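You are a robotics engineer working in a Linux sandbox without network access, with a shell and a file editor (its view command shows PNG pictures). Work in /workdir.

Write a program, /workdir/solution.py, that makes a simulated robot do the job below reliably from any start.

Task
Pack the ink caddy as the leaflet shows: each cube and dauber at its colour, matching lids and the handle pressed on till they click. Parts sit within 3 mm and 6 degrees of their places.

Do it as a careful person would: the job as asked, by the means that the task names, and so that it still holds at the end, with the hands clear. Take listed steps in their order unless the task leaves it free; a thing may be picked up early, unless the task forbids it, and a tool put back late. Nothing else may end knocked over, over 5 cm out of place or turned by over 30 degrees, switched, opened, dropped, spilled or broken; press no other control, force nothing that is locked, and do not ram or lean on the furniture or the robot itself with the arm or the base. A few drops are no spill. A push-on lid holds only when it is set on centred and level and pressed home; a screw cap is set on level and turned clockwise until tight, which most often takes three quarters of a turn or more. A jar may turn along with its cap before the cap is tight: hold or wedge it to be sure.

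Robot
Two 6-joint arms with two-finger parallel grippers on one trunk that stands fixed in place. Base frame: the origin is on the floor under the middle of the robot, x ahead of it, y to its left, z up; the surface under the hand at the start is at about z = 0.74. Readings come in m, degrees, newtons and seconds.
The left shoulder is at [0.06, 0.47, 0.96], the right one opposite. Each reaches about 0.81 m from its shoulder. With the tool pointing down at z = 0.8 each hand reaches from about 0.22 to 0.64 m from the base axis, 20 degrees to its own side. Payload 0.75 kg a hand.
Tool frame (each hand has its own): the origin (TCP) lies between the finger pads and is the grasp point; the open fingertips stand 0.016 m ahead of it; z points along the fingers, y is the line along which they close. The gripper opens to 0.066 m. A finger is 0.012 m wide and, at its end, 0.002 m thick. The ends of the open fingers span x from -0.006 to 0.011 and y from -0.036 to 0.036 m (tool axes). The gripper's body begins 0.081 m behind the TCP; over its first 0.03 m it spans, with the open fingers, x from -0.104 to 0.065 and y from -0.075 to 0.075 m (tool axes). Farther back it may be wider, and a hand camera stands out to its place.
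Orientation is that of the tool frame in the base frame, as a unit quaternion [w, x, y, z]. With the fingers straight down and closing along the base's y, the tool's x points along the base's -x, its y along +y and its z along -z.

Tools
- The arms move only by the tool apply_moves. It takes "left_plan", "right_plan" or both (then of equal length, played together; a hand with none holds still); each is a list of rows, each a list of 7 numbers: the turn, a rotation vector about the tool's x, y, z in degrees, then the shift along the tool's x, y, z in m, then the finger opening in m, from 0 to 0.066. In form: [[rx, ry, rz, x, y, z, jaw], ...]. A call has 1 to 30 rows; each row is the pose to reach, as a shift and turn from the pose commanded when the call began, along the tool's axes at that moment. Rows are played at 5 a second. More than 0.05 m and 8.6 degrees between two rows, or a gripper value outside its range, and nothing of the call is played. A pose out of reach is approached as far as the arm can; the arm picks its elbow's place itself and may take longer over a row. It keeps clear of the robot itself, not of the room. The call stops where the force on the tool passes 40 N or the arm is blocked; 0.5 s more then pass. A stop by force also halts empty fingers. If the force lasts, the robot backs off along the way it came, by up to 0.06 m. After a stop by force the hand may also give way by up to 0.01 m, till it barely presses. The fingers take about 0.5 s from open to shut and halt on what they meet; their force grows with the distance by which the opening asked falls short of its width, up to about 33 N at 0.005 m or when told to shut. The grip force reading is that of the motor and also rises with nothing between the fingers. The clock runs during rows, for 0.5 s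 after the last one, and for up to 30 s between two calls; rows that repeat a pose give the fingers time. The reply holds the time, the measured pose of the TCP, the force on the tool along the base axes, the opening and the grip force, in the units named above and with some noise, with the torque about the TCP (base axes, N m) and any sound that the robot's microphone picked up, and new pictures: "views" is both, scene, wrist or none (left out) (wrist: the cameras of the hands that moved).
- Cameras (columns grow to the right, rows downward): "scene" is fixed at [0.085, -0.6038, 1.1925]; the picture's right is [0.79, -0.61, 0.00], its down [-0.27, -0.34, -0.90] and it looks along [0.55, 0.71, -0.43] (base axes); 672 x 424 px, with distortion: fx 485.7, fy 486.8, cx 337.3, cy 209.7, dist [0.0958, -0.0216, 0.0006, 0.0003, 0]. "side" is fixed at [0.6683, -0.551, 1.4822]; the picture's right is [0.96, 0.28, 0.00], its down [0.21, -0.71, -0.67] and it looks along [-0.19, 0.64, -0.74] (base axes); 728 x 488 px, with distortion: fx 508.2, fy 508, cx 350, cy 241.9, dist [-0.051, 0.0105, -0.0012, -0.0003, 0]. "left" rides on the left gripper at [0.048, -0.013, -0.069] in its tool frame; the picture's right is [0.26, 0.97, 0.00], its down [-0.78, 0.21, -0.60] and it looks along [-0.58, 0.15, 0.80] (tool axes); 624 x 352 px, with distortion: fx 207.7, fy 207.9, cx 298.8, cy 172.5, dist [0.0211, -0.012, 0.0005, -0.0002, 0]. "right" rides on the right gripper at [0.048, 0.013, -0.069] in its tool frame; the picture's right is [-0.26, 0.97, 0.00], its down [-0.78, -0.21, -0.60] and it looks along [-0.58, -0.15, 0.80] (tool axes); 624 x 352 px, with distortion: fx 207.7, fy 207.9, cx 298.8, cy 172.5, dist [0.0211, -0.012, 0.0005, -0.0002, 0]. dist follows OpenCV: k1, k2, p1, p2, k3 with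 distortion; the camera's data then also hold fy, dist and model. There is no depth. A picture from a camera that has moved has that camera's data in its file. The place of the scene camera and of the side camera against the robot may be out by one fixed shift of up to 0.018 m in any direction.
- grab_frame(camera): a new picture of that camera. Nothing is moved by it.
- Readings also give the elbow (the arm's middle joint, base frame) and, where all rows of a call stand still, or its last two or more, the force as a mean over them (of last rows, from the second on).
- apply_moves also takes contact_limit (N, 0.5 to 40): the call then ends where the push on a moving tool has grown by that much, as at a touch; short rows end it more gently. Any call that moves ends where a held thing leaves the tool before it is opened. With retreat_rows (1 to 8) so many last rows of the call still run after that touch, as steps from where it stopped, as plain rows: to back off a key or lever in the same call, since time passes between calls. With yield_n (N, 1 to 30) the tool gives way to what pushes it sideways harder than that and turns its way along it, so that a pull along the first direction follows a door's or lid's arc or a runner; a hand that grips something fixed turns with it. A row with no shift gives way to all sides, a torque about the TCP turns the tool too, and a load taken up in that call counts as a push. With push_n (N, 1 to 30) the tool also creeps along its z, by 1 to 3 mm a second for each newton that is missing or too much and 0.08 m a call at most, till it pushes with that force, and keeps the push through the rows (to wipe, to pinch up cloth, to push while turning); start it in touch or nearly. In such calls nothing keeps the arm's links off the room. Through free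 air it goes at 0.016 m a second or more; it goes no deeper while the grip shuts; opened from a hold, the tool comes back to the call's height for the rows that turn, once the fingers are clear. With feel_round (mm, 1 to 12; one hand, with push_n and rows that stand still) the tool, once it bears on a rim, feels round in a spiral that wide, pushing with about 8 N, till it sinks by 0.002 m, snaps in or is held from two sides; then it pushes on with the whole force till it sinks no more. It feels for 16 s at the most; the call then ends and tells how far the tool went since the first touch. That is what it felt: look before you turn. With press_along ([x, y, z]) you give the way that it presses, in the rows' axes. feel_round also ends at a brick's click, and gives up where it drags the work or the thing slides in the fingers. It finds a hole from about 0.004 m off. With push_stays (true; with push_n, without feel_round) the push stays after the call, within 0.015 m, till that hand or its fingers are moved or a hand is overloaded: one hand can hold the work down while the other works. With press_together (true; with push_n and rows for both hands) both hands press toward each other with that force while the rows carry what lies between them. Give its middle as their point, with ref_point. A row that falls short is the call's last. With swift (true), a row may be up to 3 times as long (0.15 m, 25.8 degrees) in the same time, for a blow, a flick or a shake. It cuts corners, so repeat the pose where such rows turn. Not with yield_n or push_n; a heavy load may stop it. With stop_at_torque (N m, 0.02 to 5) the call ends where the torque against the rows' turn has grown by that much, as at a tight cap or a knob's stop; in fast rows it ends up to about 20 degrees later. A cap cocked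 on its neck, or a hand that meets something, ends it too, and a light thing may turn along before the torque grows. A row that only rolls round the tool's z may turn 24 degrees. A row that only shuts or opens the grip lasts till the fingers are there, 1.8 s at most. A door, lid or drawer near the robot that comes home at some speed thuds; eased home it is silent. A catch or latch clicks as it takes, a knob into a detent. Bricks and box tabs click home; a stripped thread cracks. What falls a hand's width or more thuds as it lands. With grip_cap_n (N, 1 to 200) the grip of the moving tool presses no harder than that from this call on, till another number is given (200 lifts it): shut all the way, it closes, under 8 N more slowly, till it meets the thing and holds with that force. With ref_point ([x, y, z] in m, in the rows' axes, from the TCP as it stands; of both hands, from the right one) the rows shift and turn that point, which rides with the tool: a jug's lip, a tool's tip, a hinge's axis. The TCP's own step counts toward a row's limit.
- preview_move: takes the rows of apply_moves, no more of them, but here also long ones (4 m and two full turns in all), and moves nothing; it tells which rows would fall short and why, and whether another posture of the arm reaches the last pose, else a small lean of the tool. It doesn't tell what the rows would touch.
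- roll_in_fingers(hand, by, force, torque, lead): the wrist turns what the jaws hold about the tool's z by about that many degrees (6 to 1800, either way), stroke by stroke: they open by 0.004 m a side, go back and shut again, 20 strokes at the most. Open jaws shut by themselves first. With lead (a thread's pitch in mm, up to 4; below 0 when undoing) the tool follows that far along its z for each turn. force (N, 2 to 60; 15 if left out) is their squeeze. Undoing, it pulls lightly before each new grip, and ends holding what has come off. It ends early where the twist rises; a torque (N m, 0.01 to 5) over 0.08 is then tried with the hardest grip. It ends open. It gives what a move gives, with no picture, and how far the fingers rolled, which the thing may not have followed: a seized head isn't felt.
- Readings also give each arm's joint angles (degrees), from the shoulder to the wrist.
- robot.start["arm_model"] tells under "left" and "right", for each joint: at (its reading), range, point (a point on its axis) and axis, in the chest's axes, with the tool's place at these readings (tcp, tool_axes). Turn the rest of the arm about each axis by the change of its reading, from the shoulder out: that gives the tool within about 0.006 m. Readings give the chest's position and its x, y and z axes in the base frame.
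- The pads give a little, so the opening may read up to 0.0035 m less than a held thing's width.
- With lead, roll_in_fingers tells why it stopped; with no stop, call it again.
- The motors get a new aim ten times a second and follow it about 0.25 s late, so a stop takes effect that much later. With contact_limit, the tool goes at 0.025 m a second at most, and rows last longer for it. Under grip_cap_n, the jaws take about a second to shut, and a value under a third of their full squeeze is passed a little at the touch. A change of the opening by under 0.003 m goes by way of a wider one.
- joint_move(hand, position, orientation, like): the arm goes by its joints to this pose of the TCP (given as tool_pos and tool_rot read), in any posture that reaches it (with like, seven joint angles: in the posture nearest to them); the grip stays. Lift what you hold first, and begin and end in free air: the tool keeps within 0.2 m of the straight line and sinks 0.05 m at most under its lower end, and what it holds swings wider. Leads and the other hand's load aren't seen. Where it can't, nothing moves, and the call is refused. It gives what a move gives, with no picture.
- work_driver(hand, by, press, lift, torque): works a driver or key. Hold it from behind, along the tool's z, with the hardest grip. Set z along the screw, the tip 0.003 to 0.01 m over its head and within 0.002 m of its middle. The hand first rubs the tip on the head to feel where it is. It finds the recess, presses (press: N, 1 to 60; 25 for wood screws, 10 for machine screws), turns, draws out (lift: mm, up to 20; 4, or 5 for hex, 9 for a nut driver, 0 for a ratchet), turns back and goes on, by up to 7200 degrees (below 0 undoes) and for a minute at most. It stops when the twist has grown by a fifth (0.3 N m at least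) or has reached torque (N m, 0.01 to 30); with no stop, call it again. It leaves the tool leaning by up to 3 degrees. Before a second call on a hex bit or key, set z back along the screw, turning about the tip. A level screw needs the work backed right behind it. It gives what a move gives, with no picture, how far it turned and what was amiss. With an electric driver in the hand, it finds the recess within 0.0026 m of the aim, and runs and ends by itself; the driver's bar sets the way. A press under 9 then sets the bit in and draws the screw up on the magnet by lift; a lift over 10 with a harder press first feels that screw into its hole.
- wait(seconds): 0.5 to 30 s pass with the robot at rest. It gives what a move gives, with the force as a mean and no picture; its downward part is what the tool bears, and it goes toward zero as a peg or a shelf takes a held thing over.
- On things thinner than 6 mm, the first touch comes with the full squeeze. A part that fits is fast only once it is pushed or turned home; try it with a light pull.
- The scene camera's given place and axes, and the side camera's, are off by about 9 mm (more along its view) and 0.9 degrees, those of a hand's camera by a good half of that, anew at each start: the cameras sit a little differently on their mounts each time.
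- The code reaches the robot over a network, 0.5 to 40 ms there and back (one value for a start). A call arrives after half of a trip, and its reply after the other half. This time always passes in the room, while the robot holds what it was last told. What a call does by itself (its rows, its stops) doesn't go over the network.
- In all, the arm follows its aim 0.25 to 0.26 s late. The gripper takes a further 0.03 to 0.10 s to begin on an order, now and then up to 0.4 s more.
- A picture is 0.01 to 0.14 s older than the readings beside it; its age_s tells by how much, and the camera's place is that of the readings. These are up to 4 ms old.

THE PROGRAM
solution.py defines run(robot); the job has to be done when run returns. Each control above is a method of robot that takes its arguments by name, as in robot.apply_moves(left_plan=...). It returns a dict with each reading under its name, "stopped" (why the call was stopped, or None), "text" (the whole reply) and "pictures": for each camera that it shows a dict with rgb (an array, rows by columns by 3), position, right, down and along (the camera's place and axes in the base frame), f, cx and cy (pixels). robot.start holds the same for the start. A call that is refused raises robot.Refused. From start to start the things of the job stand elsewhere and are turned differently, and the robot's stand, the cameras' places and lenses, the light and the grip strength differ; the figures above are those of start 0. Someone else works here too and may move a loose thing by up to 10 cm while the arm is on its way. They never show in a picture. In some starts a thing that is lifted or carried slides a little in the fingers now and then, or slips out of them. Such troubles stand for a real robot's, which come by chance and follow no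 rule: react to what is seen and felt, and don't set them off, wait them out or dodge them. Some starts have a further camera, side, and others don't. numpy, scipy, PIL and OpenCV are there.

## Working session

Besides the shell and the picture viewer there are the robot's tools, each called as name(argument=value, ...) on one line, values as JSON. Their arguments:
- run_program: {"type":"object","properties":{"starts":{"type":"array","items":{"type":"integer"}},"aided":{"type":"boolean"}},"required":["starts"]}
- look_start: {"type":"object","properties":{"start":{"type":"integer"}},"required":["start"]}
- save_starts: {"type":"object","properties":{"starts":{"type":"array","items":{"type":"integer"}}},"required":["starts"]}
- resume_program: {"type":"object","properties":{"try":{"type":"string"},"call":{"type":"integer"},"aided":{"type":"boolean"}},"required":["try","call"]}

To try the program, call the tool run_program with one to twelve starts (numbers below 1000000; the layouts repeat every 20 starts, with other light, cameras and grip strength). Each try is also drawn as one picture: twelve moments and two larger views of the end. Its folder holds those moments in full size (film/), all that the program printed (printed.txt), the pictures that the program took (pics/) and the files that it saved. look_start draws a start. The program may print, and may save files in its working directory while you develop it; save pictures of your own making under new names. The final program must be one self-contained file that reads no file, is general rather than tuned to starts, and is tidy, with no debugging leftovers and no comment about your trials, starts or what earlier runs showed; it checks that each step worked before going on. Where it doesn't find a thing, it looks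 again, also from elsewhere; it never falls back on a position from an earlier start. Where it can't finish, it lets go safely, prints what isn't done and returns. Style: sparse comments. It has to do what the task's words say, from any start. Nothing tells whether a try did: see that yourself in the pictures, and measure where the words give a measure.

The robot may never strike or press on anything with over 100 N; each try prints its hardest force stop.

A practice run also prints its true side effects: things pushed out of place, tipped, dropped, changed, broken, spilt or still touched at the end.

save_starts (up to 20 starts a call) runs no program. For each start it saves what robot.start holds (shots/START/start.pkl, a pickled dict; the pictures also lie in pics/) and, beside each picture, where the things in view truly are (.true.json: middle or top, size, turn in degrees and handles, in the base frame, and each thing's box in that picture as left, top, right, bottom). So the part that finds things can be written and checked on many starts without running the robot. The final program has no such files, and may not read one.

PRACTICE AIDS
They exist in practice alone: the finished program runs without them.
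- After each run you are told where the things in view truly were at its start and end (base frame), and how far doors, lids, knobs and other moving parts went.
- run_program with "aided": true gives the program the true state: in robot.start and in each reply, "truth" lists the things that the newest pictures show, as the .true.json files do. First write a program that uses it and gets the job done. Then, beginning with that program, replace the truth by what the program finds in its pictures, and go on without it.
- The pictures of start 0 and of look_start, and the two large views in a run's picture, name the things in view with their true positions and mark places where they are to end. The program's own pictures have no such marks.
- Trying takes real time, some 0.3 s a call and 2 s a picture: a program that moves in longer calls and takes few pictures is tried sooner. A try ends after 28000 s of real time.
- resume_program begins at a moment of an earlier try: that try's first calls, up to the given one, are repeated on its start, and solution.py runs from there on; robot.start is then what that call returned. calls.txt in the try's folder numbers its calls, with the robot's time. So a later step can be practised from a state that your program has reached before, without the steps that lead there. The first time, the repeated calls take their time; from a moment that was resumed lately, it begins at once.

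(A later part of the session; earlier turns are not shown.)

View /workdir/v/a.png

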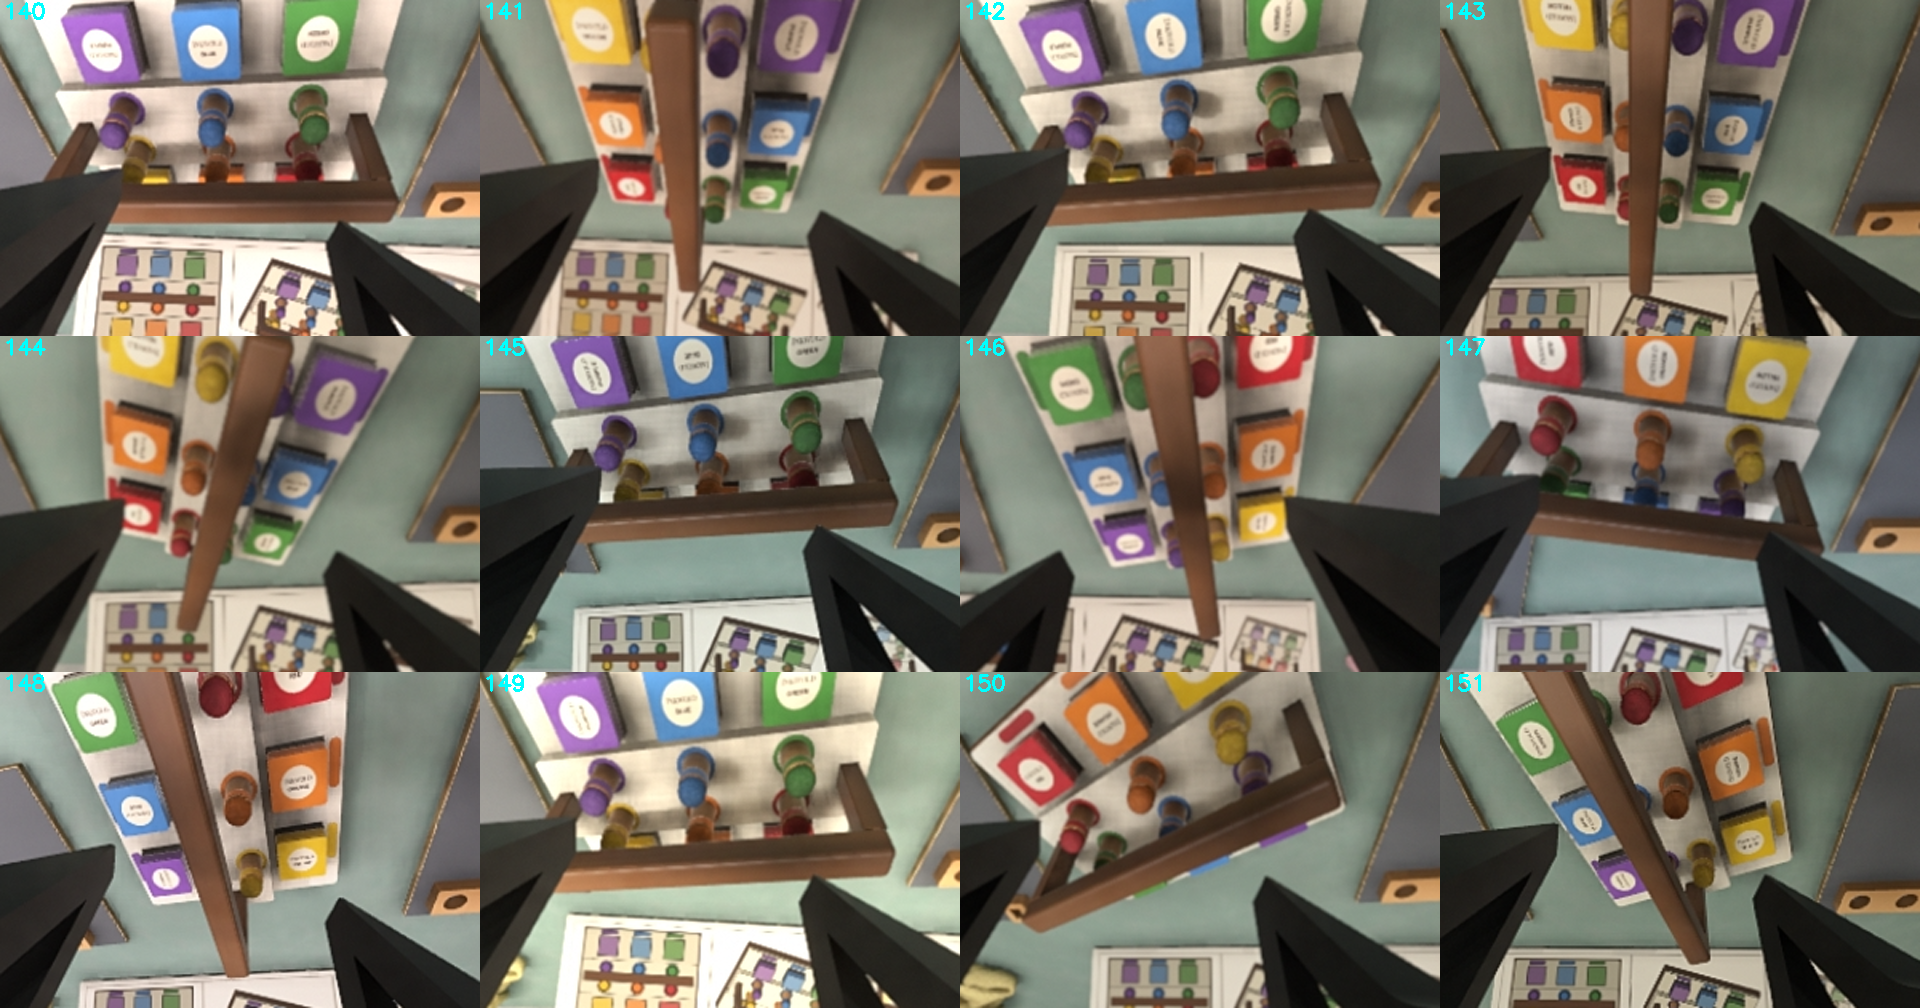

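```bash
cd /workdir && cmp solution.py final_v2.py && echo same && wc solution.py && ls cfg.py 2>&1; cat endm2.py | head -40; cat endv.py | head -30
```

```text
same
  2160  13391 107038 solution.py
ls: cannot access 'cfg.py': No such file or directory
# endm2.py RUN x,y,yaw ... : lids and handle against the caddy; 'end' = pictures after the slide, 'all' = those and the inspection before it
from dv import *
from PIL import Image
import os
slots=dict(red=(-1,1),orange=(0,1),yellow=(1,1),green=(-1,-1),blue=(0,-1),purple=(1,-1))
for f,pose in zip(sorted(glob.glob(f'runs/{sys.argv[1]}_*'),key=lambda f:int(f.split('start')[1])),sys.argv[2:]):
    x,y,a=map(float,pose.split(',')); guess=flat(x*MM,y*MM,rad(a))
    pics=sorted(glob.glob(f+'/pics/*.png'),key=lambda p:int(os.path.basename(p).split('_')[0]))[-6:]
    sc=Scene(); sc.assign(slots); best={'end':{},'all':{}}
    for p in sc.parts: p.packed=True; p.lost=False
    for pic in pics:
        hand=pic.split('_')[-1][:-4]
        j=json.load(open(pic[:-4]+'.json')); j['rgb']=np.array(Image.open(pic).convert('RGB'))
        v=View(j,hand,None,.066); ff=fit_fingers(v,hand)
        if ff.share<.6: continue
        hide_fingers(v,inv(ff.pose)); v.pose=frame(np.c_[j['right'],j['down'],j['along']],j['position'])
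        fit=seek_caddy(v,guess,sc.cargo())
        if fit.share<.6:
            for dx,dy in sorted(itertools.product(np.arange(-32,33,8)*MM,repeat=2),key=norm):
                g=moved(guess,(dx,dy,0)); fit=max(fit,fit_pose([v],caddy_edges,g,spread(4,12),(10,8,6,5,4,3,2,2),[b.placed(g) for b in sc.cargo()]),key=lambda f:f.count)
                if fit.share>.68: break
        if fit.share<.5: continue
        cad=sc.caddy=fit_pose([v],caddy_edges,fit.pose,spread(4,12),(3,2,2),[b.placed(fit.pose) for b in sc.cargo()]).pose; v.white=caddy_white([v],[cad])
        for p in sc.parts: p.pose=cad@p.place
        for p in sc.lids+[sc.handle]:
            goal=cad@p.place; ft=p.fit([v],goal,goal,spread(2.5,2),sc.screens(p,goal))
            col=np.mean(v.has(p.shade,v.project(apply(goal,p.skin[None][:,:3]))))
            for key in ['all']+['end']*bool(norm((cad-guess)[:2,3])<.07):
                if ft.count*col>best[key].get(str(p),(0,))[0]: best[key][str(p)]=(ft.count*col,ft.share,*apart(goal,p.like(ft.pose,goal)))
    B=np.array([best['all'].get(str(p),(0,0,1,99)) for p in sc.lids]); H=best['end'].get('handle',(0,0,1,99))
    print(f.split('start')[1],'lids mm',B[:,2]*1e3,'deg max %.1f'%B[:,3].max(),'share min %.2f'%B[:,1].min(),'| handle after slide %.1f mm %.1f deg share %.2f'%(H[2]*1e3,H[3],H[1]),flush=True)
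# endv.py RUN: the last wrist picture of each start (the final inspection), enlarged
import glob,sys,os,numpy as np,cv2
from PIL import Image
ims=[]
for f in sorted(glob.glob(f'runs/{sys.argv[1]}_*'),key=lambda f:int(f.split('start')[1])):
    pics=sorted(glob.glob(f+'/pics/*.png'),key=lambda p:int(os.path.basename(p).split('_')[0]))
    im=np.array(Image.open(pics[-int(sys.argv[2]) if len(sys.argv)>2 else -1]).convert('RGB'))
    c=cv2.resize(im[20:230,160:460],None,fx=1.6,fy=1.6,interpolation=cv2.INTER_CUBIC); cv2.putText(c,f.split('start')[1],(3,18),0,.7,(0,255,255),2); ims.append(c)
while len(ims)%4: ims.append(ims[0]*0)
Image.fromarray(np.vstack([np.hstack(ims[k:k+4]) for k in range(0,len(ims),4)])).save('v/a.png')
```

run_program(starts=[152,153,154,155,156,157,158,159,160,161,162,163])

```text
start 152: the program ran to its end; ended at 923 s after 507 calls; force stops 0; side effects: none; picture: runs/042_start152/film.png
truly, at the start (base frame, m): weighted ink caddy middle [0.507, 0.059, 0.756], turned -106.0 degrees; red ink cube middle [0.416, 0.411, 0.754], turned 11.0 degrees; red dauber middle [0.63, 0.534, 0.764], turned -67.0 degrees; orange ink cube middle [0.534, 0.402, 0.759], turned -90.0 degrees; orange dauber middle [0.635, 0.285, 0.764], turned 164.0 degrees; yellow ink cube middle [0.326, 0.207, 0.75], turned 28.0 degrees; yellow dauber middle [0.598, 0.35, 0.773], turned -90.0 degrees; green ink cube middle [0.534, 0.258, 0.759], turned -90.0 degrees; green dauber middle [0.598, 0.23, 0.773], turned -90.0 degrees; blue ink cube middle [0.551, 0.321, 0.759], turned 90.0 degrees; blue dauber middle [0.697, 0.375, 0.764], turned 55.0 degrees; purple ink cube middle [0.396, 0.512, 0.75], turned -87.0 degrees; purple dauber middle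 [0.644, 0.38, 0.764], turned -34.0 degrees; red lid middle [0.498, -0.359, 0.751], turned -180.0 degrees; orange lid middle [0.304, -0.331, 0.745], turned 128.0 degrees; yellow lid middle [0.515, -0.154, 0.754], turned -88.0 degrees
truly, at the end (base frame, m): weighted ink caddy middle [0.494, 0.048, 0.756], turned -108.0 degrees; red ink cube middle [0.56, 0.086, 0.764], turned -18.0 degrees; red dauber middle [0.525, 0.098, 0.784], turned -115.0 degrees; orange ink cube middle [0.543, 0.032, 0.764], turned -108.0 degrees; orange dauber middle [0.508, 0.044, 0.784], turned 130.0 degrees; yellow ink cube middle [0.525, -0.021, 0.764], turned 72.0 degrees; yellow dauber middle [0.491, -0.009, 0.784], turned -139.0 degrees; green ink cube middle [0.462, 0.117, 0.764], turned -107.0 degrees; green dauber middle [0.497, 0.107, 0.784], turned -78.0 degrees; blue ink cube middle [0.446, 0.063, 0.764], turned 72.0 degrees; blue dauber middle [0.48, 0.052, 0.784], turned 52.0 degrees; purple ink cube middle [0.428, 0.012, 0.764], turned -108.0 degrees; purple dauber middle [0.463, 0.0, 0.784], turned -52.0 degrees; red lid middle [0.56, 0.086, 0.774], turned -108.0 degrees; orange lid middle [0.543, 0.032, 0.774], turned 72.0 degrees; yellow lid middle [0.525, -0.021, 0.774], turned -108.0 degrees
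The caddy is packed.

start 153: the program ran to its end; ended at 960 s after 547 calls; force stops 0; side effects: none; picture: runs/042_start153/film.png
truly, at the start (base frame, m): weighted ink caddy middle [0.494, 0.052, 0.756], turned -93.0 degrees; red ink cube middle [0.451, 0.292, 0.759], turned 178.0 degrees; red dauber middle [0.701, 0.384, 0.764], turned 68.0 degrees; orange ink cube middle [0.534, 0.402, 0.759], turned -90.0 degrees; orange dauber middle [0.659, 0.119, 0.764], turned -139.0 degrees; yellow ink cube middle [0.41, 0.198, 0.75], turned -100.0 degrees; yellow dauber middle [0.722, 0.341, 0.764], turned 115.0 degrees; green ink cube middle [0.548, 0.19, 0.756], turned -167.0 degrees; green dauber middle [0.661, 0.273, 0.748], turned 88.0 degrees; blue ink cube middle [0.534, 0.33, 0.759], turned -90.0 degrees; blue dauber middle [0.659, 0.477, 0.764], turned -70.0 degrees; purple ink cube middle [0.426, 0.381, 0.756], turned -166.0 degrees; purple dauber middle [0.598, 0.31, 0.773], turned -90.0 degrees; red lid middle [0.523, -0.364, 0.751], turned -150.0 degrees; orange lid middle [0.328, -0.302, 0.745], turned -53.0 degrees; yellow lid middle [0.544, -0.105, 0.754], turned -30.0 degrees
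truly, at the end (base frame, m): weighted ink caddy middle [0.488, 0.046, 0.756], turned -93.0 degrees; red ink cube middle [0.542, 0.1, 0.764], turned 178.0 degrees; red dauber middle [0.506, 0.102, 0.784], turned 47.0 degrees; orange ink cube middle [0.539, 0.044, 0.764], turned -93.0 degrees; orange dauber middle [0.504, 0.045, 0.784], turned -128.0 degrees; yellow ink cube middle [0.536, -0.012, 0.764], turned -93.0 degrees; yellow dauber middle [0.5, -0.01, 0.784], turned 118.0 degrees; green ink cube middle [0.439, 0.104, 0.764], turned 88.0 degrees; green dauber middle [0.475, 0.103, 0.784], turned -63.0 degrees; blue ink cube middle [0.437, 0.048, 0.764], turned -93.0 degrees; blue dauber middle [0.473, 0.048, 0.784], turned -73.0 degrees; purple ink cube middle [0.435, -0.006, 0.764], turned 177.0 degrees; purple dauber middle [0.47, -0.008, 0.784], turned -92.0 degrees; red lid middle [0.542, 0.1, 0.774], turned -91.0 degrees; orange lid middle [0.539, 0.044, 0.774], turned -92.0 degrees; yellow lid middle [0.536, -0.012, 0.773], turned -3.0 degrees
The caddy is packed.

start 154: the program ran to its end; ended at 948 s after 538 calls; force stops 0; side effects: none; picture: runs/042_start154/film.png
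truly, at the start (base frame, m): weighted ink caddy middle [0.505, 0.051, 0.756], turned -81.0 degrees; red ink cube middle [0.4, 0.278, 0.75], turned -37.0 degrees; red dauber middle [0.654, 0.448, 0.764], turned 153.0 degrees; orange ink cube middle [0.531, 0.444, 0.759], turned 178.0 degrees; orange dauber middle [0.617, 0.189, 0.764], turned -123.0 degrees; yellow ink cube middle [0.466, 0.244, 0.759], turned 126.0 degrees; yellow dauber middle [0.598, 0.35, 0.773], turned -90.0 degrees; green ink cube middle [0.534, 0.258, 0.759], turned -90.0 degrees; green dauber middle [0.55, 0.202, 0.773], turned 147.0 degrees; blue ink cube middle [0.534, 0.33, 0.759], turned -90.0 degrees; blue dauber middle [0.593, 0.485, 0.748], turned 1.0 degrees; purple ink cube middle [0.422, 0.419, 0.756], turned -44.0 degrees; purple dauber middle [0.657, 0.311, 0.764], turned -138.0 degrees; red lid middle [0.482, -0.328, 0.754], turned -9.0 degrees; orange lid middle [0.442, -0.275, 0.754], turned 97.0 degrees; yellow lid middle [0.508, -0.101, 0.754], turned -173.0 degrees
truly, at the end (base frame, m): weighted ink caddy middle [0.498, 0.046, 0.756], turned -81.0 degrees; red ink cube middle [0.539, 0.109, 0.764], turned 10.0 degrees; red dauber middle [0.503, 0.104, 0.784], turned 103.0 degrees; orange dauber middle [0.512, 0.049, 0.784], turned -145.0 degrees; yellow ink cube middle [0.558, 0.0, 0.764], turned -171.0 degrees; yellow dauber middle [0.521, -0.006, 0.784], turned -126.0 degrees; green ink cube middle [0.438, 0.093, 0.764], turned -81.0 degrees; green dauber middle [0.473, 0.1, 0.784], turned 171.0 degrees; blue ink cube middle [0.447, 0.038, 0.764], turned -81.0 degrees; blue dauber middle [0.482, 0.044, 0.784], turned -162.0 degrees; purple ink cube middle [0.457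, -0.017, 0.764], turned -81.0 degrees; purple dauber middle [0.491, -0.011, 0.784], turned -126.0 degrees; red lid middle [0.539, 0.109, 0.774], turned -80.0 degrees; orange lid middle [0.548, 0.054, 0.774], turned 99.0 degrees; yellow lid middle [0.558, 0.0, 0.774], turned -171.0 degrees; green lid middle [0.438, 0.093, 0.774], turned 99.0 degrees
purple cube, it is not as it seemed
The caddy is packed.

start 155: the program ran to its end; ended at 928 s after 509 calls; force stops 0; side effects: none; picture: runs/042_start155/film.png
truly, at the start (base frame, m): weighted ink caddy middle [0.518, 0.014, 0.756], turned -95.0 degrees; red ink cube middle [0.449, 0.278, 0.759], turned -77.0 degrees; red dauber middle [0.502, 0.479, 0.764], turned -48.0 degrees; orange ink cube middle [0.406, 0.444, 0.75], turned 153.0 degrees; orange dauber middle [0.598, 0.22, 0.773], turned -90.0 degrees; yellow ink cube middle [0.47, 0.208, 0.759], turned -90.0 degrees; yellow dauber middle [0.657, 0.372, 0.764], turned 134.0 degrees; green ink cube middle [0.534, 0.208, 0.759], turned -90.0 degrees; green dauber middle [0.65, 0.241, 0.764], turned 176.0 degrees; blue ink cube middle [0.506, 0.295, 0.759], turned -111.0 degrees; blue dauber middle [0.721, 0.308, 0.764], turned -36.0 degrees; purple ink cube middle [0.455, 0.356, 0.759], turned -94.0 degrees; purple dauber middle [0.56, 0.257, 0.773], turned -153.0 degrees; red lid middle [0.584, -0.352, 0.754], turned 2.0 degrees; orange lid middle [0.473, -0.347, 0.754], turned 84.0 degrees; yellow lid middle [0.513, -0.182, 0.754], turned 132.0 degrees
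truly, at the end (base frame, m): weighted ink caddy middle [0.505, 0.018, 0.756], turned -95.0 degrees; red ink cube middle [0.56, 0.071, 0.764], turned -95.0 degrees; red dauber middle [0.524, 0.073, 0.784], turned -82.0 degrees; orange ink cube middle [0.556, 0.014, 0.764], turned 176.0 degrees; orange dauber middle [0.52, 0.017, 0.784], turned -124.0 degrees; yellow ink cube middle [0.551, -0.042, 0.764], turned -95.0 degrees; yellow dauber middle [0.516, -0.039, 0.784], turned 85.0 degrees; green ink cube middle [0.459, 0.077, 0.764], turned -5.0 degrees; green dauber middle [0.495, 0.076, 0.784], turned -175.0 degrees; blue ink cube middle [0.455, 0.022, 0.764], turned -95.0 degrees; blue dauber middle [0.49, 0.02, 0.784], turned -26.0 degrees; purple ink cube middle [0.451, -0.034, 0.764], turned -95.0 degrees; purple dauber middle [0.485, -0.036, 0.784], turned -143.0 degrees; red lid middle [0.56, 0.071, 0.774], turned 86.0 degrees; orange lid middle [0.556, 0.014, 0.774], turned 86.0 degrees; yellow lid middle [0.551, -0.042, 0.774], turned 85.0 degrees
The caddy is packed.

start 156: the program ran to its end; ended at 951 s after 512 calls; force stops 0; side effects: none; picture: runs/042_start156/film.png
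truly, at the start (base frame, m): weighted ink caddy middle [0.512, 0.047, 0.756], turned -92.0 degrees; red ink cube middle [0.41, 0.306, 0.75], turned 60.0 degrees; red dauber middle [0.553, 0.449, 0.773], turned -57.0 degrees; orange ink cube middle [0.537, 0.383, 0.759], turned -17.0 degrees; orange dauber middle [0.652, 0.228, 0.764], turned -57.0 degrees; yellow ink cube middle [0.445, 0.236, 0.759], turned -56.0 degrees; yellow dauber middle [0.657, 0.331, 0.764], turned 173.0 degrees; green ink cube middle [0.536, 0.239, 0.759], turned 129.0 degrees; green dauber middle [0.598, 0.23, 0.773], turned -90.0 degrees; blue ink cube middle [0.534, 0.33, 0.759], turned -90.0 degrees; blue dauber middle [0.652, 0.436, 0.764], turned -156.0 degrees; purple ink cube middle [0.345, 0.26, 0.75], turned 136.0 degrees; purple dauber middle [0.654, 0.291, 0.764], turned -98.0 degrees; red lid middle [0.548, -0.335, 0.754], turned -134.0 degrees; orange lid middle [0.473, -0.349, 0.754], turned -83.0 degrees; yellow lid middle [0.516, -0.162, 0.754], turned -133.0 degrees
truly, at the end (base frame, m): weighted ink caddy middle [0.505, 0.04, 0.756], turned -93.0 degrees; red ink cube middle [0.558, 0.094, 0.764], turned 87.0 degrees; red dauber middle [0.522, 0.096, 0.784], turned -105.0 degrees; orange ink cube middle [0.555, 0.037, 0.764], turned -93.0 degrees; orange dauber middle [0.52, 0.039, 0.784], turned -105.0 degrees; yellow ink cube middle [0.553, -0.019, 0.764], turned -3.0 degrees; yellow dauber middle [0.517, -0.017, 0.784], turned 159.0 degrees; green ink cube middle [0.456, 0.098, 0.764], turned 177.0 degrees; green dauber middle [0.492, 0.097, 0.784], turned -77.0 degrees; blue ink cube middle [0.455, 0.043, 0.764], turned -93.0 degrees; blue dauber middle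 [0.489, 0.041, 0.784], turned -159.0 degrees; purple ink cube middle [0.452, -0.013, 0.764], turned 177.0 degrees; purple dauber middle [0.487, -0.014, 0.784], turned -100.0 degrees; red lid middle [0.558, 0.094, 0.774], turned -92.0 degrees; orange lid middle [0.555, 0.037, 0.774], turned -92.0 degrees; yellow lid middle [0.553, -0.019, 0.774], turned 177.0 degrees
The caddy is packed.

start 157: the program ran to its end; ended at 1039 s after 563 calls; force stops 0; side effects: none; picture: runs/042_start157/film.png
truly, at the start (base frame, m): weighted ink caddy middle [0.518, 0.055, 0.756], turned -90.0 degrees; red ink cube middle [0.412, 0.296, 0.75], turned 168.0 degrees; red dauber middle [0.65, 0.393, 0.764], turned -87.0 degrees; orange ink cube middle [0.547, 0.407, 0.759], turned -16.0 degrees; orange dauber middle [0.598, 0.27, 0.773], turned -90.0 degrees; yellow ink cube middle [0.47, 0.258, 0.759], turned -90.0 degrees; yellow dauber middle [0.598, 0.35, 0.773], turned -90.0 degrees; green ink cube middle [0.541, 0.212, 0.759], turned -58.0 degrees; green dauber middle [0.608, 0.176, 0.748], turned -169.0 degrees; blue ink cube middle [0.534, 0.33, 0.759], turned -90.0 degrees; blue dauber middle [0.61, 0.485, 0.764], turned 116.0 degrees; purple ink cube middle [0.466, 0.45, 0.759], turned -38.0 degrees; purple dauber middle [0.656, 0.327, 0.764], turned 170.0 degrees; red lid middle [0.553, -0.277, 0.754], turned 102.0 degrees; orange lid middle [0.466, -0.33, 0.754], turned 67.0 degrees; yellow lid middle [0.504, -0.078, 0.751], turned -75.0 degrees
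truly, at the end (base frame, m): weighted ink caddy middle [0.513, 0.049, 0.756], turned -89.0 degrees; red ink cube middle [0.563, 0.106, 0.764], turned -179.0 degrees; red dauber middle [0.526, 0.106, 0.784], turned -128.0 degrees; orange ink cube middle [0.563, 0.049, 0.764], turned 1.0 degrees; orange dauber middle [0.527, 0.05, 0.784], turned -134.0 degrees; yellow ink cube middle [0.564, -0.007, 0.764], turned -89.0 degrees; yellow dauber middle [0.528, -0.006, 0.784], turned -135.0 degrees; green ink cube middle [0.462, 0.104, 0.764], turned 1.0 degrees; green dauber middle [0.496, 0.106, 0.784], turned 82.0 degrees; blue ink cube middle [0.462, 0.049, 0.764], turned -89.0 degrees; blue dauber middle [0.497, 0.05, 0.784], turned 118.0 degrees; purple ink cube middle [0.462, -0.008, 0.764], turned 0.0 degrees; purple dauber middle [0.498, -0.007, 0.784], turned -173.0 degrees; red lid middle [0.563, 0.106, 0.774], turned -179.0 degrees; orange lid middle [0.563, 0.049, 0.774], turned 91.0 degrees; yellow lid middle [0.564, -0.007, 0.774], turned -89.0 degrees
The caddy is packed.

start 158: the program ran to its end; ended at 889 s after 500 calls; force stops 0; side effects: none; picture: runs/042_start158/film.png
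truly, at the start (base frame, m): weighted ink caddy middle [0.497, 0.048, 0.756], turned -85.0 degrees; red ink cube middle [0.478, 0.291, 0.759], turned -137.0 degrees; red dauber middle [0.659, 0.431, 0.764], turned -156.0 degrees; orange ink cube middle [0.513, 0.411, 0.759], turned -161.0 degrees; orange dauber middle [0.598, 0.27, 0.773], turned -90.0 degrees; yellow ink cube middle [0.326, 0.227, 0.75], turned -23.0 degrees; yellow dauber middle [0.575, 0.318, 0.773], turned -118.0 degrees; green ink cube middle [0.534, 0.258, 0.759], turned -90.0 degrees; green dauber middle [0.649, 0.194, 0.764], turned 40.0 degrees; blue ink cube middle [0.534, 0.33, 0.759], turned -90.0 degrees; blue dauber middle [0.571, 0.527, 0.764], turned 94.0 degrees; purple ink cube middle [0.44, 0.44, 0.759], turned 90.0 degrees; purple dauber middle [0.652, 0.346, 0.764], turned 145.0 degrees; red lid middle [0.56, -0.311, 0.754], turned -138.0 degrees; orange lid middle [0.422, -0.314, 0.745], turned -70.0 degrees; yellow lid middle [0.541, -0.135, 0.754], turned -89.0 degrees
truly, at the end (base frame, m): weighted ink caddy middle [0.49, 0.043, 0.756], turned -85.0 degrees; red ink cube middle [0.536, 0.103, 0.764], turned -85.0 degrees; red dauber middle [0.5, 0.1, 0.784], turned 165.0 degrees; orange ink cube middle [0.541, 0.047, 0.764], turned -175.0 degrees; orange dauber middle [0.505, 0.044, 0.784], turned -114.0 degrees; yellow ink cube middle [0.547, -0.009, 0.764], turned 5.0 degrees; yellow dauber middle [0.51, -0.011, 0.784], turned -158.0 degrees; green ink cube middle [0.434, 0.094, 0.764], turned -85.0 degrees; green dauber middle [0.47, 0.097, 0.784], turned 57.0 degrees; blue ink cube middle [0.439, 0.038, 0.764], turned -85.0 degrees; blue dauber middle [0.475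, 0.042, 0.784], turned 100.0 degrees; purple ink cube middle [0.444, -0.018, 0.764], turned 95.0 degrees; purple dauber middle [0.48, -0.014, 0.784], turned 148.0 degrees; red lid middle [0.536, 0.103, 0.774], turned -175.0 degrees; orange lid middle [0.541, 0.047, 0.774], turned -85.0 degrees; yellow lid middle [0.547, -0.009, 0.774], turned -85.0 degrees
The caddy is packed.

start 159: the program ran to its end; ended at 1077 s after 581 calls; force stops 0; side effects: none; picture: runs/042_start159/film.png
truly, at the start (base frame, m): weighted ink caddy middle [0.502, 0.064, 0.756], turned -95.0 degrees; red ink cube middle [0.459, 0.333, 0.759], turned -155.0 degrees; red dauber middle [0.573, 0.385, 0.773], turned 56.0 degrees; orange ink cube middle [0.524, 0.382, 0.759], turned 70.0 degrees; orange dauber middle [0.581, 0.177, 0.756], turned 35.0 degrees; yellow ink cube middle [0.358, 0.234, 0.75], turned 157.0 degrees; yellow dauber middle [0.598, 0.35, 0.773], turned -90.0 degrees; green ink cube middle [0.534, 0.258, 0.759], turned -90.0 degrees; green dauber middle [0.654, 0.238, 0.748], turned -86.0 degrees; blue ink cube middle [0.534, 0.33, 0.759], turned -90.0 degrees; blue dauber middle [0.767, 0.334, 0.764], turned 75.0 degrees; purple ink cube middle [0.463, 0.457, 0.759], turned -1.0 degrees; purple dauber middle [0.598, 0.31, 0.773], turned -90.0 degrees; red lid middle [0.521, -0.34, 0.754], turned -18.0 degrees; orange lid middle [0.468, -0.33, 0.754], turned 7.0 degrees; yellow lid middle [0.525, -0.172, 0.754], turned 171.0 degrees
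truly, at the end (base frame, m): weighted ink caddy middle [0.497, 0.056, 0.756], turned -94.0 degrees; red ink cube middle [0.552, 0.109, 0.764], turned 176.0 degrees; red dauber middle [0.515, 0.111, 0.784], turned 22.0 degrees; orange ink cube middle [0.547, 0.052, 0.764], turned 86.0 degrees; orange dauber middle [0.511, 0.056, 0.784], turned 118.0 degrees; yellow ink cube middle [0.544, -0.004, 0.764], turned 176.0 degrees; yellow dauber middle [0.508, -0.001, 0.784], turned -109.0 degrees; green ink cube middle [0.45, 0.115, 0.764], turned -94.0 degrees; green dauber middle [0.486, 0.113, 0.784], turned 72.0 degrees; blue ink cube middle [0.447, 0.059, 0.764], turned -94.0 degrees; blue dauber middle [0.482, 0.058, 0.784], turned 176.0 degrees; purple ink cube middle [0.443, 0.003, 0.764], turned -4.0 degrees; purple dauber middle [0.478, 0.002, 0.784], turned -80.0 degrees; red lid middle [0.552, 0.109, 0.774], turned -4.0 degrees; orange lid middle [0.547, 0.052, 0.774], turned -4.0 degrees; yellow lid middle [0.544, -0.004, 0.774], turned 175.0 degrees
orange dauber, things are not as they were last seen
The caddy is packed.

start 160: the program ran to its end; ended at 1049 s after 562 calls; force stops 0; side effects: none; picture: runs/042_start160/film.png
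truly, at the start (base frame, m): weighted ink caddy middle [0.518, 0.055, 0.756], turned -90.0 degrees; red ink cube middle [0.41, 0.31, 0.755], turned 129.0 degrees; red dauber middle [0.763, 0.341, 0.764], turned -71.0 degrees; orange ink cube middle [0.523, 0.383, 0.759], turned -88.0 degrees; orange dauber middle [0.59, 0.272, 0.773], turned -88.0 degrees; yellow ink cube middle [0.454, 0.207, 0.759], turned -1.0 degrees; yellow dauber middle [0.588, 0.352, 0.773], turned -88.0 degrees; green ink cube middle [0.493, 0.267, 0.759], turned -20.0 degrees; green dauber middle [0.643, 0.207, 0.753], turned 134.0 degrees; blue ink cube middle [0.524, 0.33, 0.759], turned -88.0 degrees; blue dauber middle [0.604, 0.505, 0.764], turned 123.0 degrees; purple ink cube middle [0.407, 0.457, 0.756], turned 43.0 degrees; purple dauber middle [0.639, 0.35, 0.748], turned -84.0 degrees; red lid middle [0.515, -0.271, 0.754], turned 75.0 degrees; orange lid middle [0.428, -0.295, 0.752], turned -80.0 degrees; yellow lid middle [0.578, -0.082, 0.752], turned -153.0 degrees
truly, at the end (base frame, m): weighted ink caddy middle [0.511, 0.049, 0.756], turned -89.0 degrees; red ink cube middle [0.561, 0.105, 0.764], turned -179.0 degrees; red dauber middle [0.525, 0.106, 0.784], turned 18.0 degrees; orange ink cube middle [0.561, 0.049, 0.764], turned 1.0 degrees; orange dauber middle [0.525, 0.049, 0.784], turned -134.0 degrees; yellow ink cube middle [0.563, -0.006, 0.764], turned 1.0 degrees; yellow dauber middle [0.526, -0.007, 0.784], turned -134.0 degrees; green ink cube middle [0.459, 0.105, 0.764], turned 1.0 degrees; green dauber middle [0.495, 0.105, 0.784], turned -111.0 degrees; blue ink cube middle [0.461, 0.048, 0.764], turned -89.0 degrees; blue dauber middle [0.496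, 0.049, 0.784], turned 124.0 degrees; purple ink cube middle [0.461, -0.008, 0.764], turned 91.0 degrees; purple dauber middle [0.496, -0.007, 0.784], turned -40.0 degrees; red lid middle [0.561, 0.105, 0.774], turned 91.0 degrees; orange lid middle [0.561, 0.049, 0.774], turned -89.0 degrees; yellow lid middle [0.563, -0.006, 0.774], turned -179.0 degrees
The caddy is packed.

start 161: the program ran to its end; ended at 994 s after 563 calls; force stops 0; side effects: none; picture: runs/042_start161/film.png
truly, at the start (base frame, m): weighted ink caddy middle [0.544, 0.035, 0.756], turned 175.0 degrees; red ink cube middle [0.468, 0.312, 0.759], turned -90.0 degrees; red dauber middle [0.607, 0.466, 0.748], turned 1.0 degrees; orange ink cube middle [0.532, 0.416, 0.759], turned 114.0 degrees; orange dauber middle [0.596, 0.252, 0.773], turned -90.0 degrees; yellow ink cube middle [0.504, 0.176, 0.757], turned -166.0 degrees; yellow dauber middle [0.596, 0.332, 0.773], turned -90.0 degrees; green ink cube middle [0.532, 0.24, 0.759], turned -90.0 degrees; green dauber middle [0.651, 0.28, 0.764], turned 127.0 degrees; blue ink cube middle [0.529, 0.3, 0.759], turned -103.0 degrees; blue dauber middle [0.692, 0.37, 0.764], turned 116.0 degrees; purple ink cube middle [0.423, 0.42, 0.756], turned 17.0 degrees; purple dauber middle [0.73, 0.311, 0.764], turned -131.0 degrees; red lid middle [0.557, -0.31, 0.754], turned -94.0 degrees; orange lid middle [0.28, -0.251, 0.745], turned 109.0 degrees; yellow lid middle [0.571, -0.137, 0.754], turned -23.0 degrees
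truly, at the end (base frame, m): weighted ink caddy middle [0.531, 0.035, 0.756], turned 176.0 degrees; red ink cube middle [0.583, -0.021, 0.764], turned 176.0 degrees; red dauber middle [0.586, 0.017, 0.784], turned -95.0 degrees; orange ink cube middle [0.528, -0.016, 0.764], turned -4.0 degrees; orange dauber middle [0.529, 0.02, 0.784], turned -165.0 degrees; yellow ink cube middle [0.471, -0.012, 0.764], turned 176.0 degrees; yellow dauber middle [0.474, 0.023, 0.784], turned -171.0 degrees; green ink cube middle [0.59, 0.081, 0.764], turned 176.0 degrees; green dauber middle [0.587, 0.046, 0.784], turned 47.0 degrees; blue ink cube middle [0.534, 0.086, 0.764], turned 176.0 degrees; blue dauber middle [0.531, 0.05, 0.784], turned 42.0 degrees; purple ink cube middle [0.478, 0.089, 0.764], turned -94.0 degrees; purple dauber middle [0.475, 0.054, 0.784], turned 135.0 degrees; red lid middle [0.583, -0.021, 0.774], turned -4.0 degrees; orange lid middle [0.528, -0.016, 0.774], turned 176.0 degrees; yellow lid middle [0.471, -0.012, 0.774], turned 85.0 degrees
handle, it has slipped out of the fingers
The caddy is packed.

start 162: the program ran to its end; ended at 1025 s after 561 calls; force stops 0; side effects: none; picture: runs/042_start162/film.png
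truly, at the start (base frame, m): weighted ink caddy middle [0.519, 0.04, 0.756], turned -86.0 degrees; red ink cube middle [0.442, 0.333, 0.759], turned 67.0 degrees; red dauber middle [0.657, 0.41, 0.764], turned 117.0 degrees; orange ink cube middle [0.499, 0.436, 0.759], turned 75.0 degrees; orange dauber middle [0.583, 0.176, 0.748], turned 180.0 degrees; yellow ink cube middle [0.426, 0.256, 0.756], turned -179.0 degrees; yellow dauber middle [0.572, 0.358, 0.773], turned 10.0 degrees; green ink cube middle [0.534, 0.258, 0.759], turned -90.0 degrees; green dauber middle [0.62, 0.207, 0.773], turned 100.0 degrees; blue ink cube middle [0.526, 0.359, 0.759], turned -74.0 degrees; blue dauber middle [0.598, 0.43, 0.773], turned -90.0 degrees; purple ink cube middle [0.416, 0.44, 0.754], turned -81.0 degrees; purple dauber middle [0.598, 0.31, 0.773], turned -90.0 degrees; red lid middle [0.546, -0.305, 0.754], turned -88.0 degrees; orange lid middle [0.45, -0.355, 0.753], turned 147.0 degrees; yellow lid middle [0.559, -0.127, 0.754], turned 40.0 degrees
truly, at the end (base frame, m): weighted ink caddy middle [0.515, 0.034, 0.756], turned -86.0 degrees; red ink cube middle [0.561, 0.094, 0.764], turned 95.0 degrees; red dauber middle [0.524, 0.092, 0.784], turned 77.0 degrees; orange ink cube middle [0.565, 0.039, 0.764], turned 94.0 degrees; orange dauber middle [0.529, 0.035, 0.784], turned -77.0 degrees; yellow ink cube middle [0.57, -0.018, 0.764], turned 4.0 degrees; yellow dauber middle [0.534, -0.021, 0.784], turned -30.0 degrees; green ink cube middle [0.459, 0.086, 0.764], turned -86.0 degrees; green dauber middle [0.495, 0.089, 0.784], turned 120.0 degrees; blue ink cube middle [0.464, 0.031, 0.764], turned -85.0 degrees; blue dauber middle [0.499,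 0.033, 0.784], turned -79.0 degrees; purple ink cube middle [0.469, -0.026, 0.764], turned -85.0 degrees; purple dauber middle [0.503, -0.022, 0.784], turned -86.0 degrees; red lid middle [0.561, 0.094, 0.774], turned -85.0 degrees; orange lid middle [0.565, 0.039, 0.774], turned -85.0 degrees; yellow lid middle [0.57, -0.018, 0.774], turned 4.0 degrees
purple dauber, things are not as they were last seen
The caddy is packed.

start 163: the program ran to its end; ended at 965 s after 527 calls; force stops 0; side effects: none; picture: runs/042_start163/film.png
truly, at the start (base frame, m): weighted ink caddy middle [0.498, 0.048, 0.756], turned 171.0 degrees; red ink cube middle [0.412, 0.304, 0.75], turned 0.0 degrees; red dauber middle [0.598, 0.39, 0.773], turned -90.0 degrees; orange ink cube middle [0.553, 0.411, 0.759], turned -19.0 degrees; orange dauber middle [0.645, 0.211, 0.764], turned -17.0 degrees; yellow ink cube middle [0.41, 0.235, 0.75], turned -36.0 degrees; yellow dauber middle [0.659, 0.292, 0.764], turned 58.0 degrees; green ink cube middle [0.517, 0.222, 0.759], turned -104.0 degrees; green dauber middle [0.647, 0.254, 0.764], turned -5.0 degrees; blue ink cube middle [0.497, 0.347, 0.759], turned -46.0 degrees; blue dauber middle [0.653, 0.444, 0.748], turned -93.0 degrees; purple ink cube middle [0.411, 0.389, 0.75], turned -159.0 degrees; purple dauber middle [0.569, 0.324, 0.773], turned 124.0 degrees; red lid middle [0.534, -0.292, 0.754], turned -90.0 degrees; orange lid middle [0.49, -0.354, 0.753], turned -35.0 degrees; yellow lid middle [0.549, -0.128, 0.754], turned 139.0 degrees
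truly, at the end (base frame, m): weighted ink caddy middle [0.49, 0.041, 0.756], turned 172.0 degrees; red ink cube middle [0.538, -0.018, 0.764], turned -98.0 degrees; red dauber middle [0.543, 0.018, 0.784], turned -148.0 degrees; orange ink cube middle [0.482, -0.01, 0.764], turned -98.0 degrees; orange dauber middle [0.487, 0.026, 0.784], turned -87.0 degrees; yellow ink cube middle [0.426, -0.002, 0.764], turned -99.0 degrees; yellow dauber middle [0.432, 0.035, 0.784], turned -12.0 degrees; green ink cube middle [0.553, 0.082, 0.764], turned 172.0 degrees; green dauber middle [0.547, 0.048, 0.784], turned -74.0 degrees; blue ink cube middle [0.497, 0.091, 0.764], turned -98.0 degrees; blue dauber middle [0.493, 0.056, 0.784], turned 113.0 degrees; purple ink cube middle [0.442, 0.1, 0.764], turned 81.0 degrees; purple dauber middle [0.436, 0.065, 0.784], turned 39.0 degrees; red lid middle [0.538, -0.018, 0.774], turned -8.0 degrees; orange lid middle [0.482, -0.01, 0.774], turned -8.0 degrees; yellow lid middle [0.426, -0.002, 0.774], turned -99.0 degrees
yellow lid, the fingers don't get round it
The caddy is packed.
```

```bash
cd /workdir && cmp solution.py final_v2.py && echo same && ls runs | grep ^042 && OMP_NUM_THREADS=1 timeout 560 python endm2.py 042 494,48,-108 488,46,-93 498,46,-81 505,18,-95 505,40,-93 513,49,-89 490,43,-85 497,56,-94 511,49,-89 531,35,176 515,34,-86 490,41,172
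```

```text
same
042_start152
042_start153
042_start154
042_start155
042_start156
042_start157
042_start158
042_start159
042_start160
042_start161
042_start162
042_start163
152 lids mm [0.94 0.86 0.6  0.44 0.87 0.84] deg max 0.7 share min 0.80 | handle after slide 0.7 mm 0.1 deg share 0.85
153 lids mm [0.29 0.61 0.34 0.67 0.41 1.15] deg max 1.5 share min 0.68 | handle after slide 0.4 mm 0.4 deg share 0.84
154 lids mm [0.92 0.89 0.9  0.82 0.81 0.76] deg max 1.1 share min 0.75 | handle after slide 1.7 mm 0.2 deg share 0.80
155 lids mm [0.9  0.51 0.44 0.74 0.62 0.69] deg max 0.8 share min 0.56 | handle after slide 0.8 mm 0.2 deg share 0.92
156 lids mm [0.63 0.94 0.83 0.85 0.94 1.01] deg max 1.3 share min 0.69 | handle after slide 0.6 mm 0.4 deg share 0.82
157 lids mm [0.81 0.68 0.49 0.81 0.87 0.34] deg max 1.1 share min 0.60 | handle after slide 1.4 mm 0.3 deg share 0.74
158 lids mm [0.77 1.04 0.6  0.43 0.73 0.56] deg max 1.2 share min 0.75 | handle after slide 1.2 mm 0.3 deg share 0.73
159 lids mm [0.94 0.36 0.6  0.41 0.73 0.74] deg max 1.2 share min 0.67 | handle after slide 1.2 mm 0.3 deg share 0.77
160 lids mm [0.16 0.92 1.1  0.48 0.95 0.9 ] deg max 1.1 share min 0.65 | handle after slide 1.6 mm 0.6 deg share 0.85
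161 lids mm [1.02 0.97 0.7  0.79 0.48 1.08] deg max 1.0 share min 0.54 | handle after slide 0.7 mm 0.9 deg share 0.55
162 lids mm [0.79 0.52 0.9  0.85 0.77 0.63] deg max 1.0 share min 0.69 | handle after slide 1.2 mm 0.3 deg share 0.87
163 lids mm [0.65 0.29 1.05 0.68 0.78 0.27] deg max 0.7 share min 0.73 | handle after slide 1.0 mm 0.5 deg share 0.80
```

```bash
cd /workdir && python endv.py 042 && cat runs/042_start161/printed.txt; ls runs/042_start161; grep -n -i -E "thud|click|pop|slip|left the|leaves" runs/042_start161/calls.txt | cut -c1-220 | tail -30; grep -n "slipped out" solution.py
```

```text
handle, it has slipped out of the fingers
The caddy is packed.
calls.txt
film
film.png
pics
printed.txt
solution.py
1146:            raise Setback("it has slipped out of the fingers")
```

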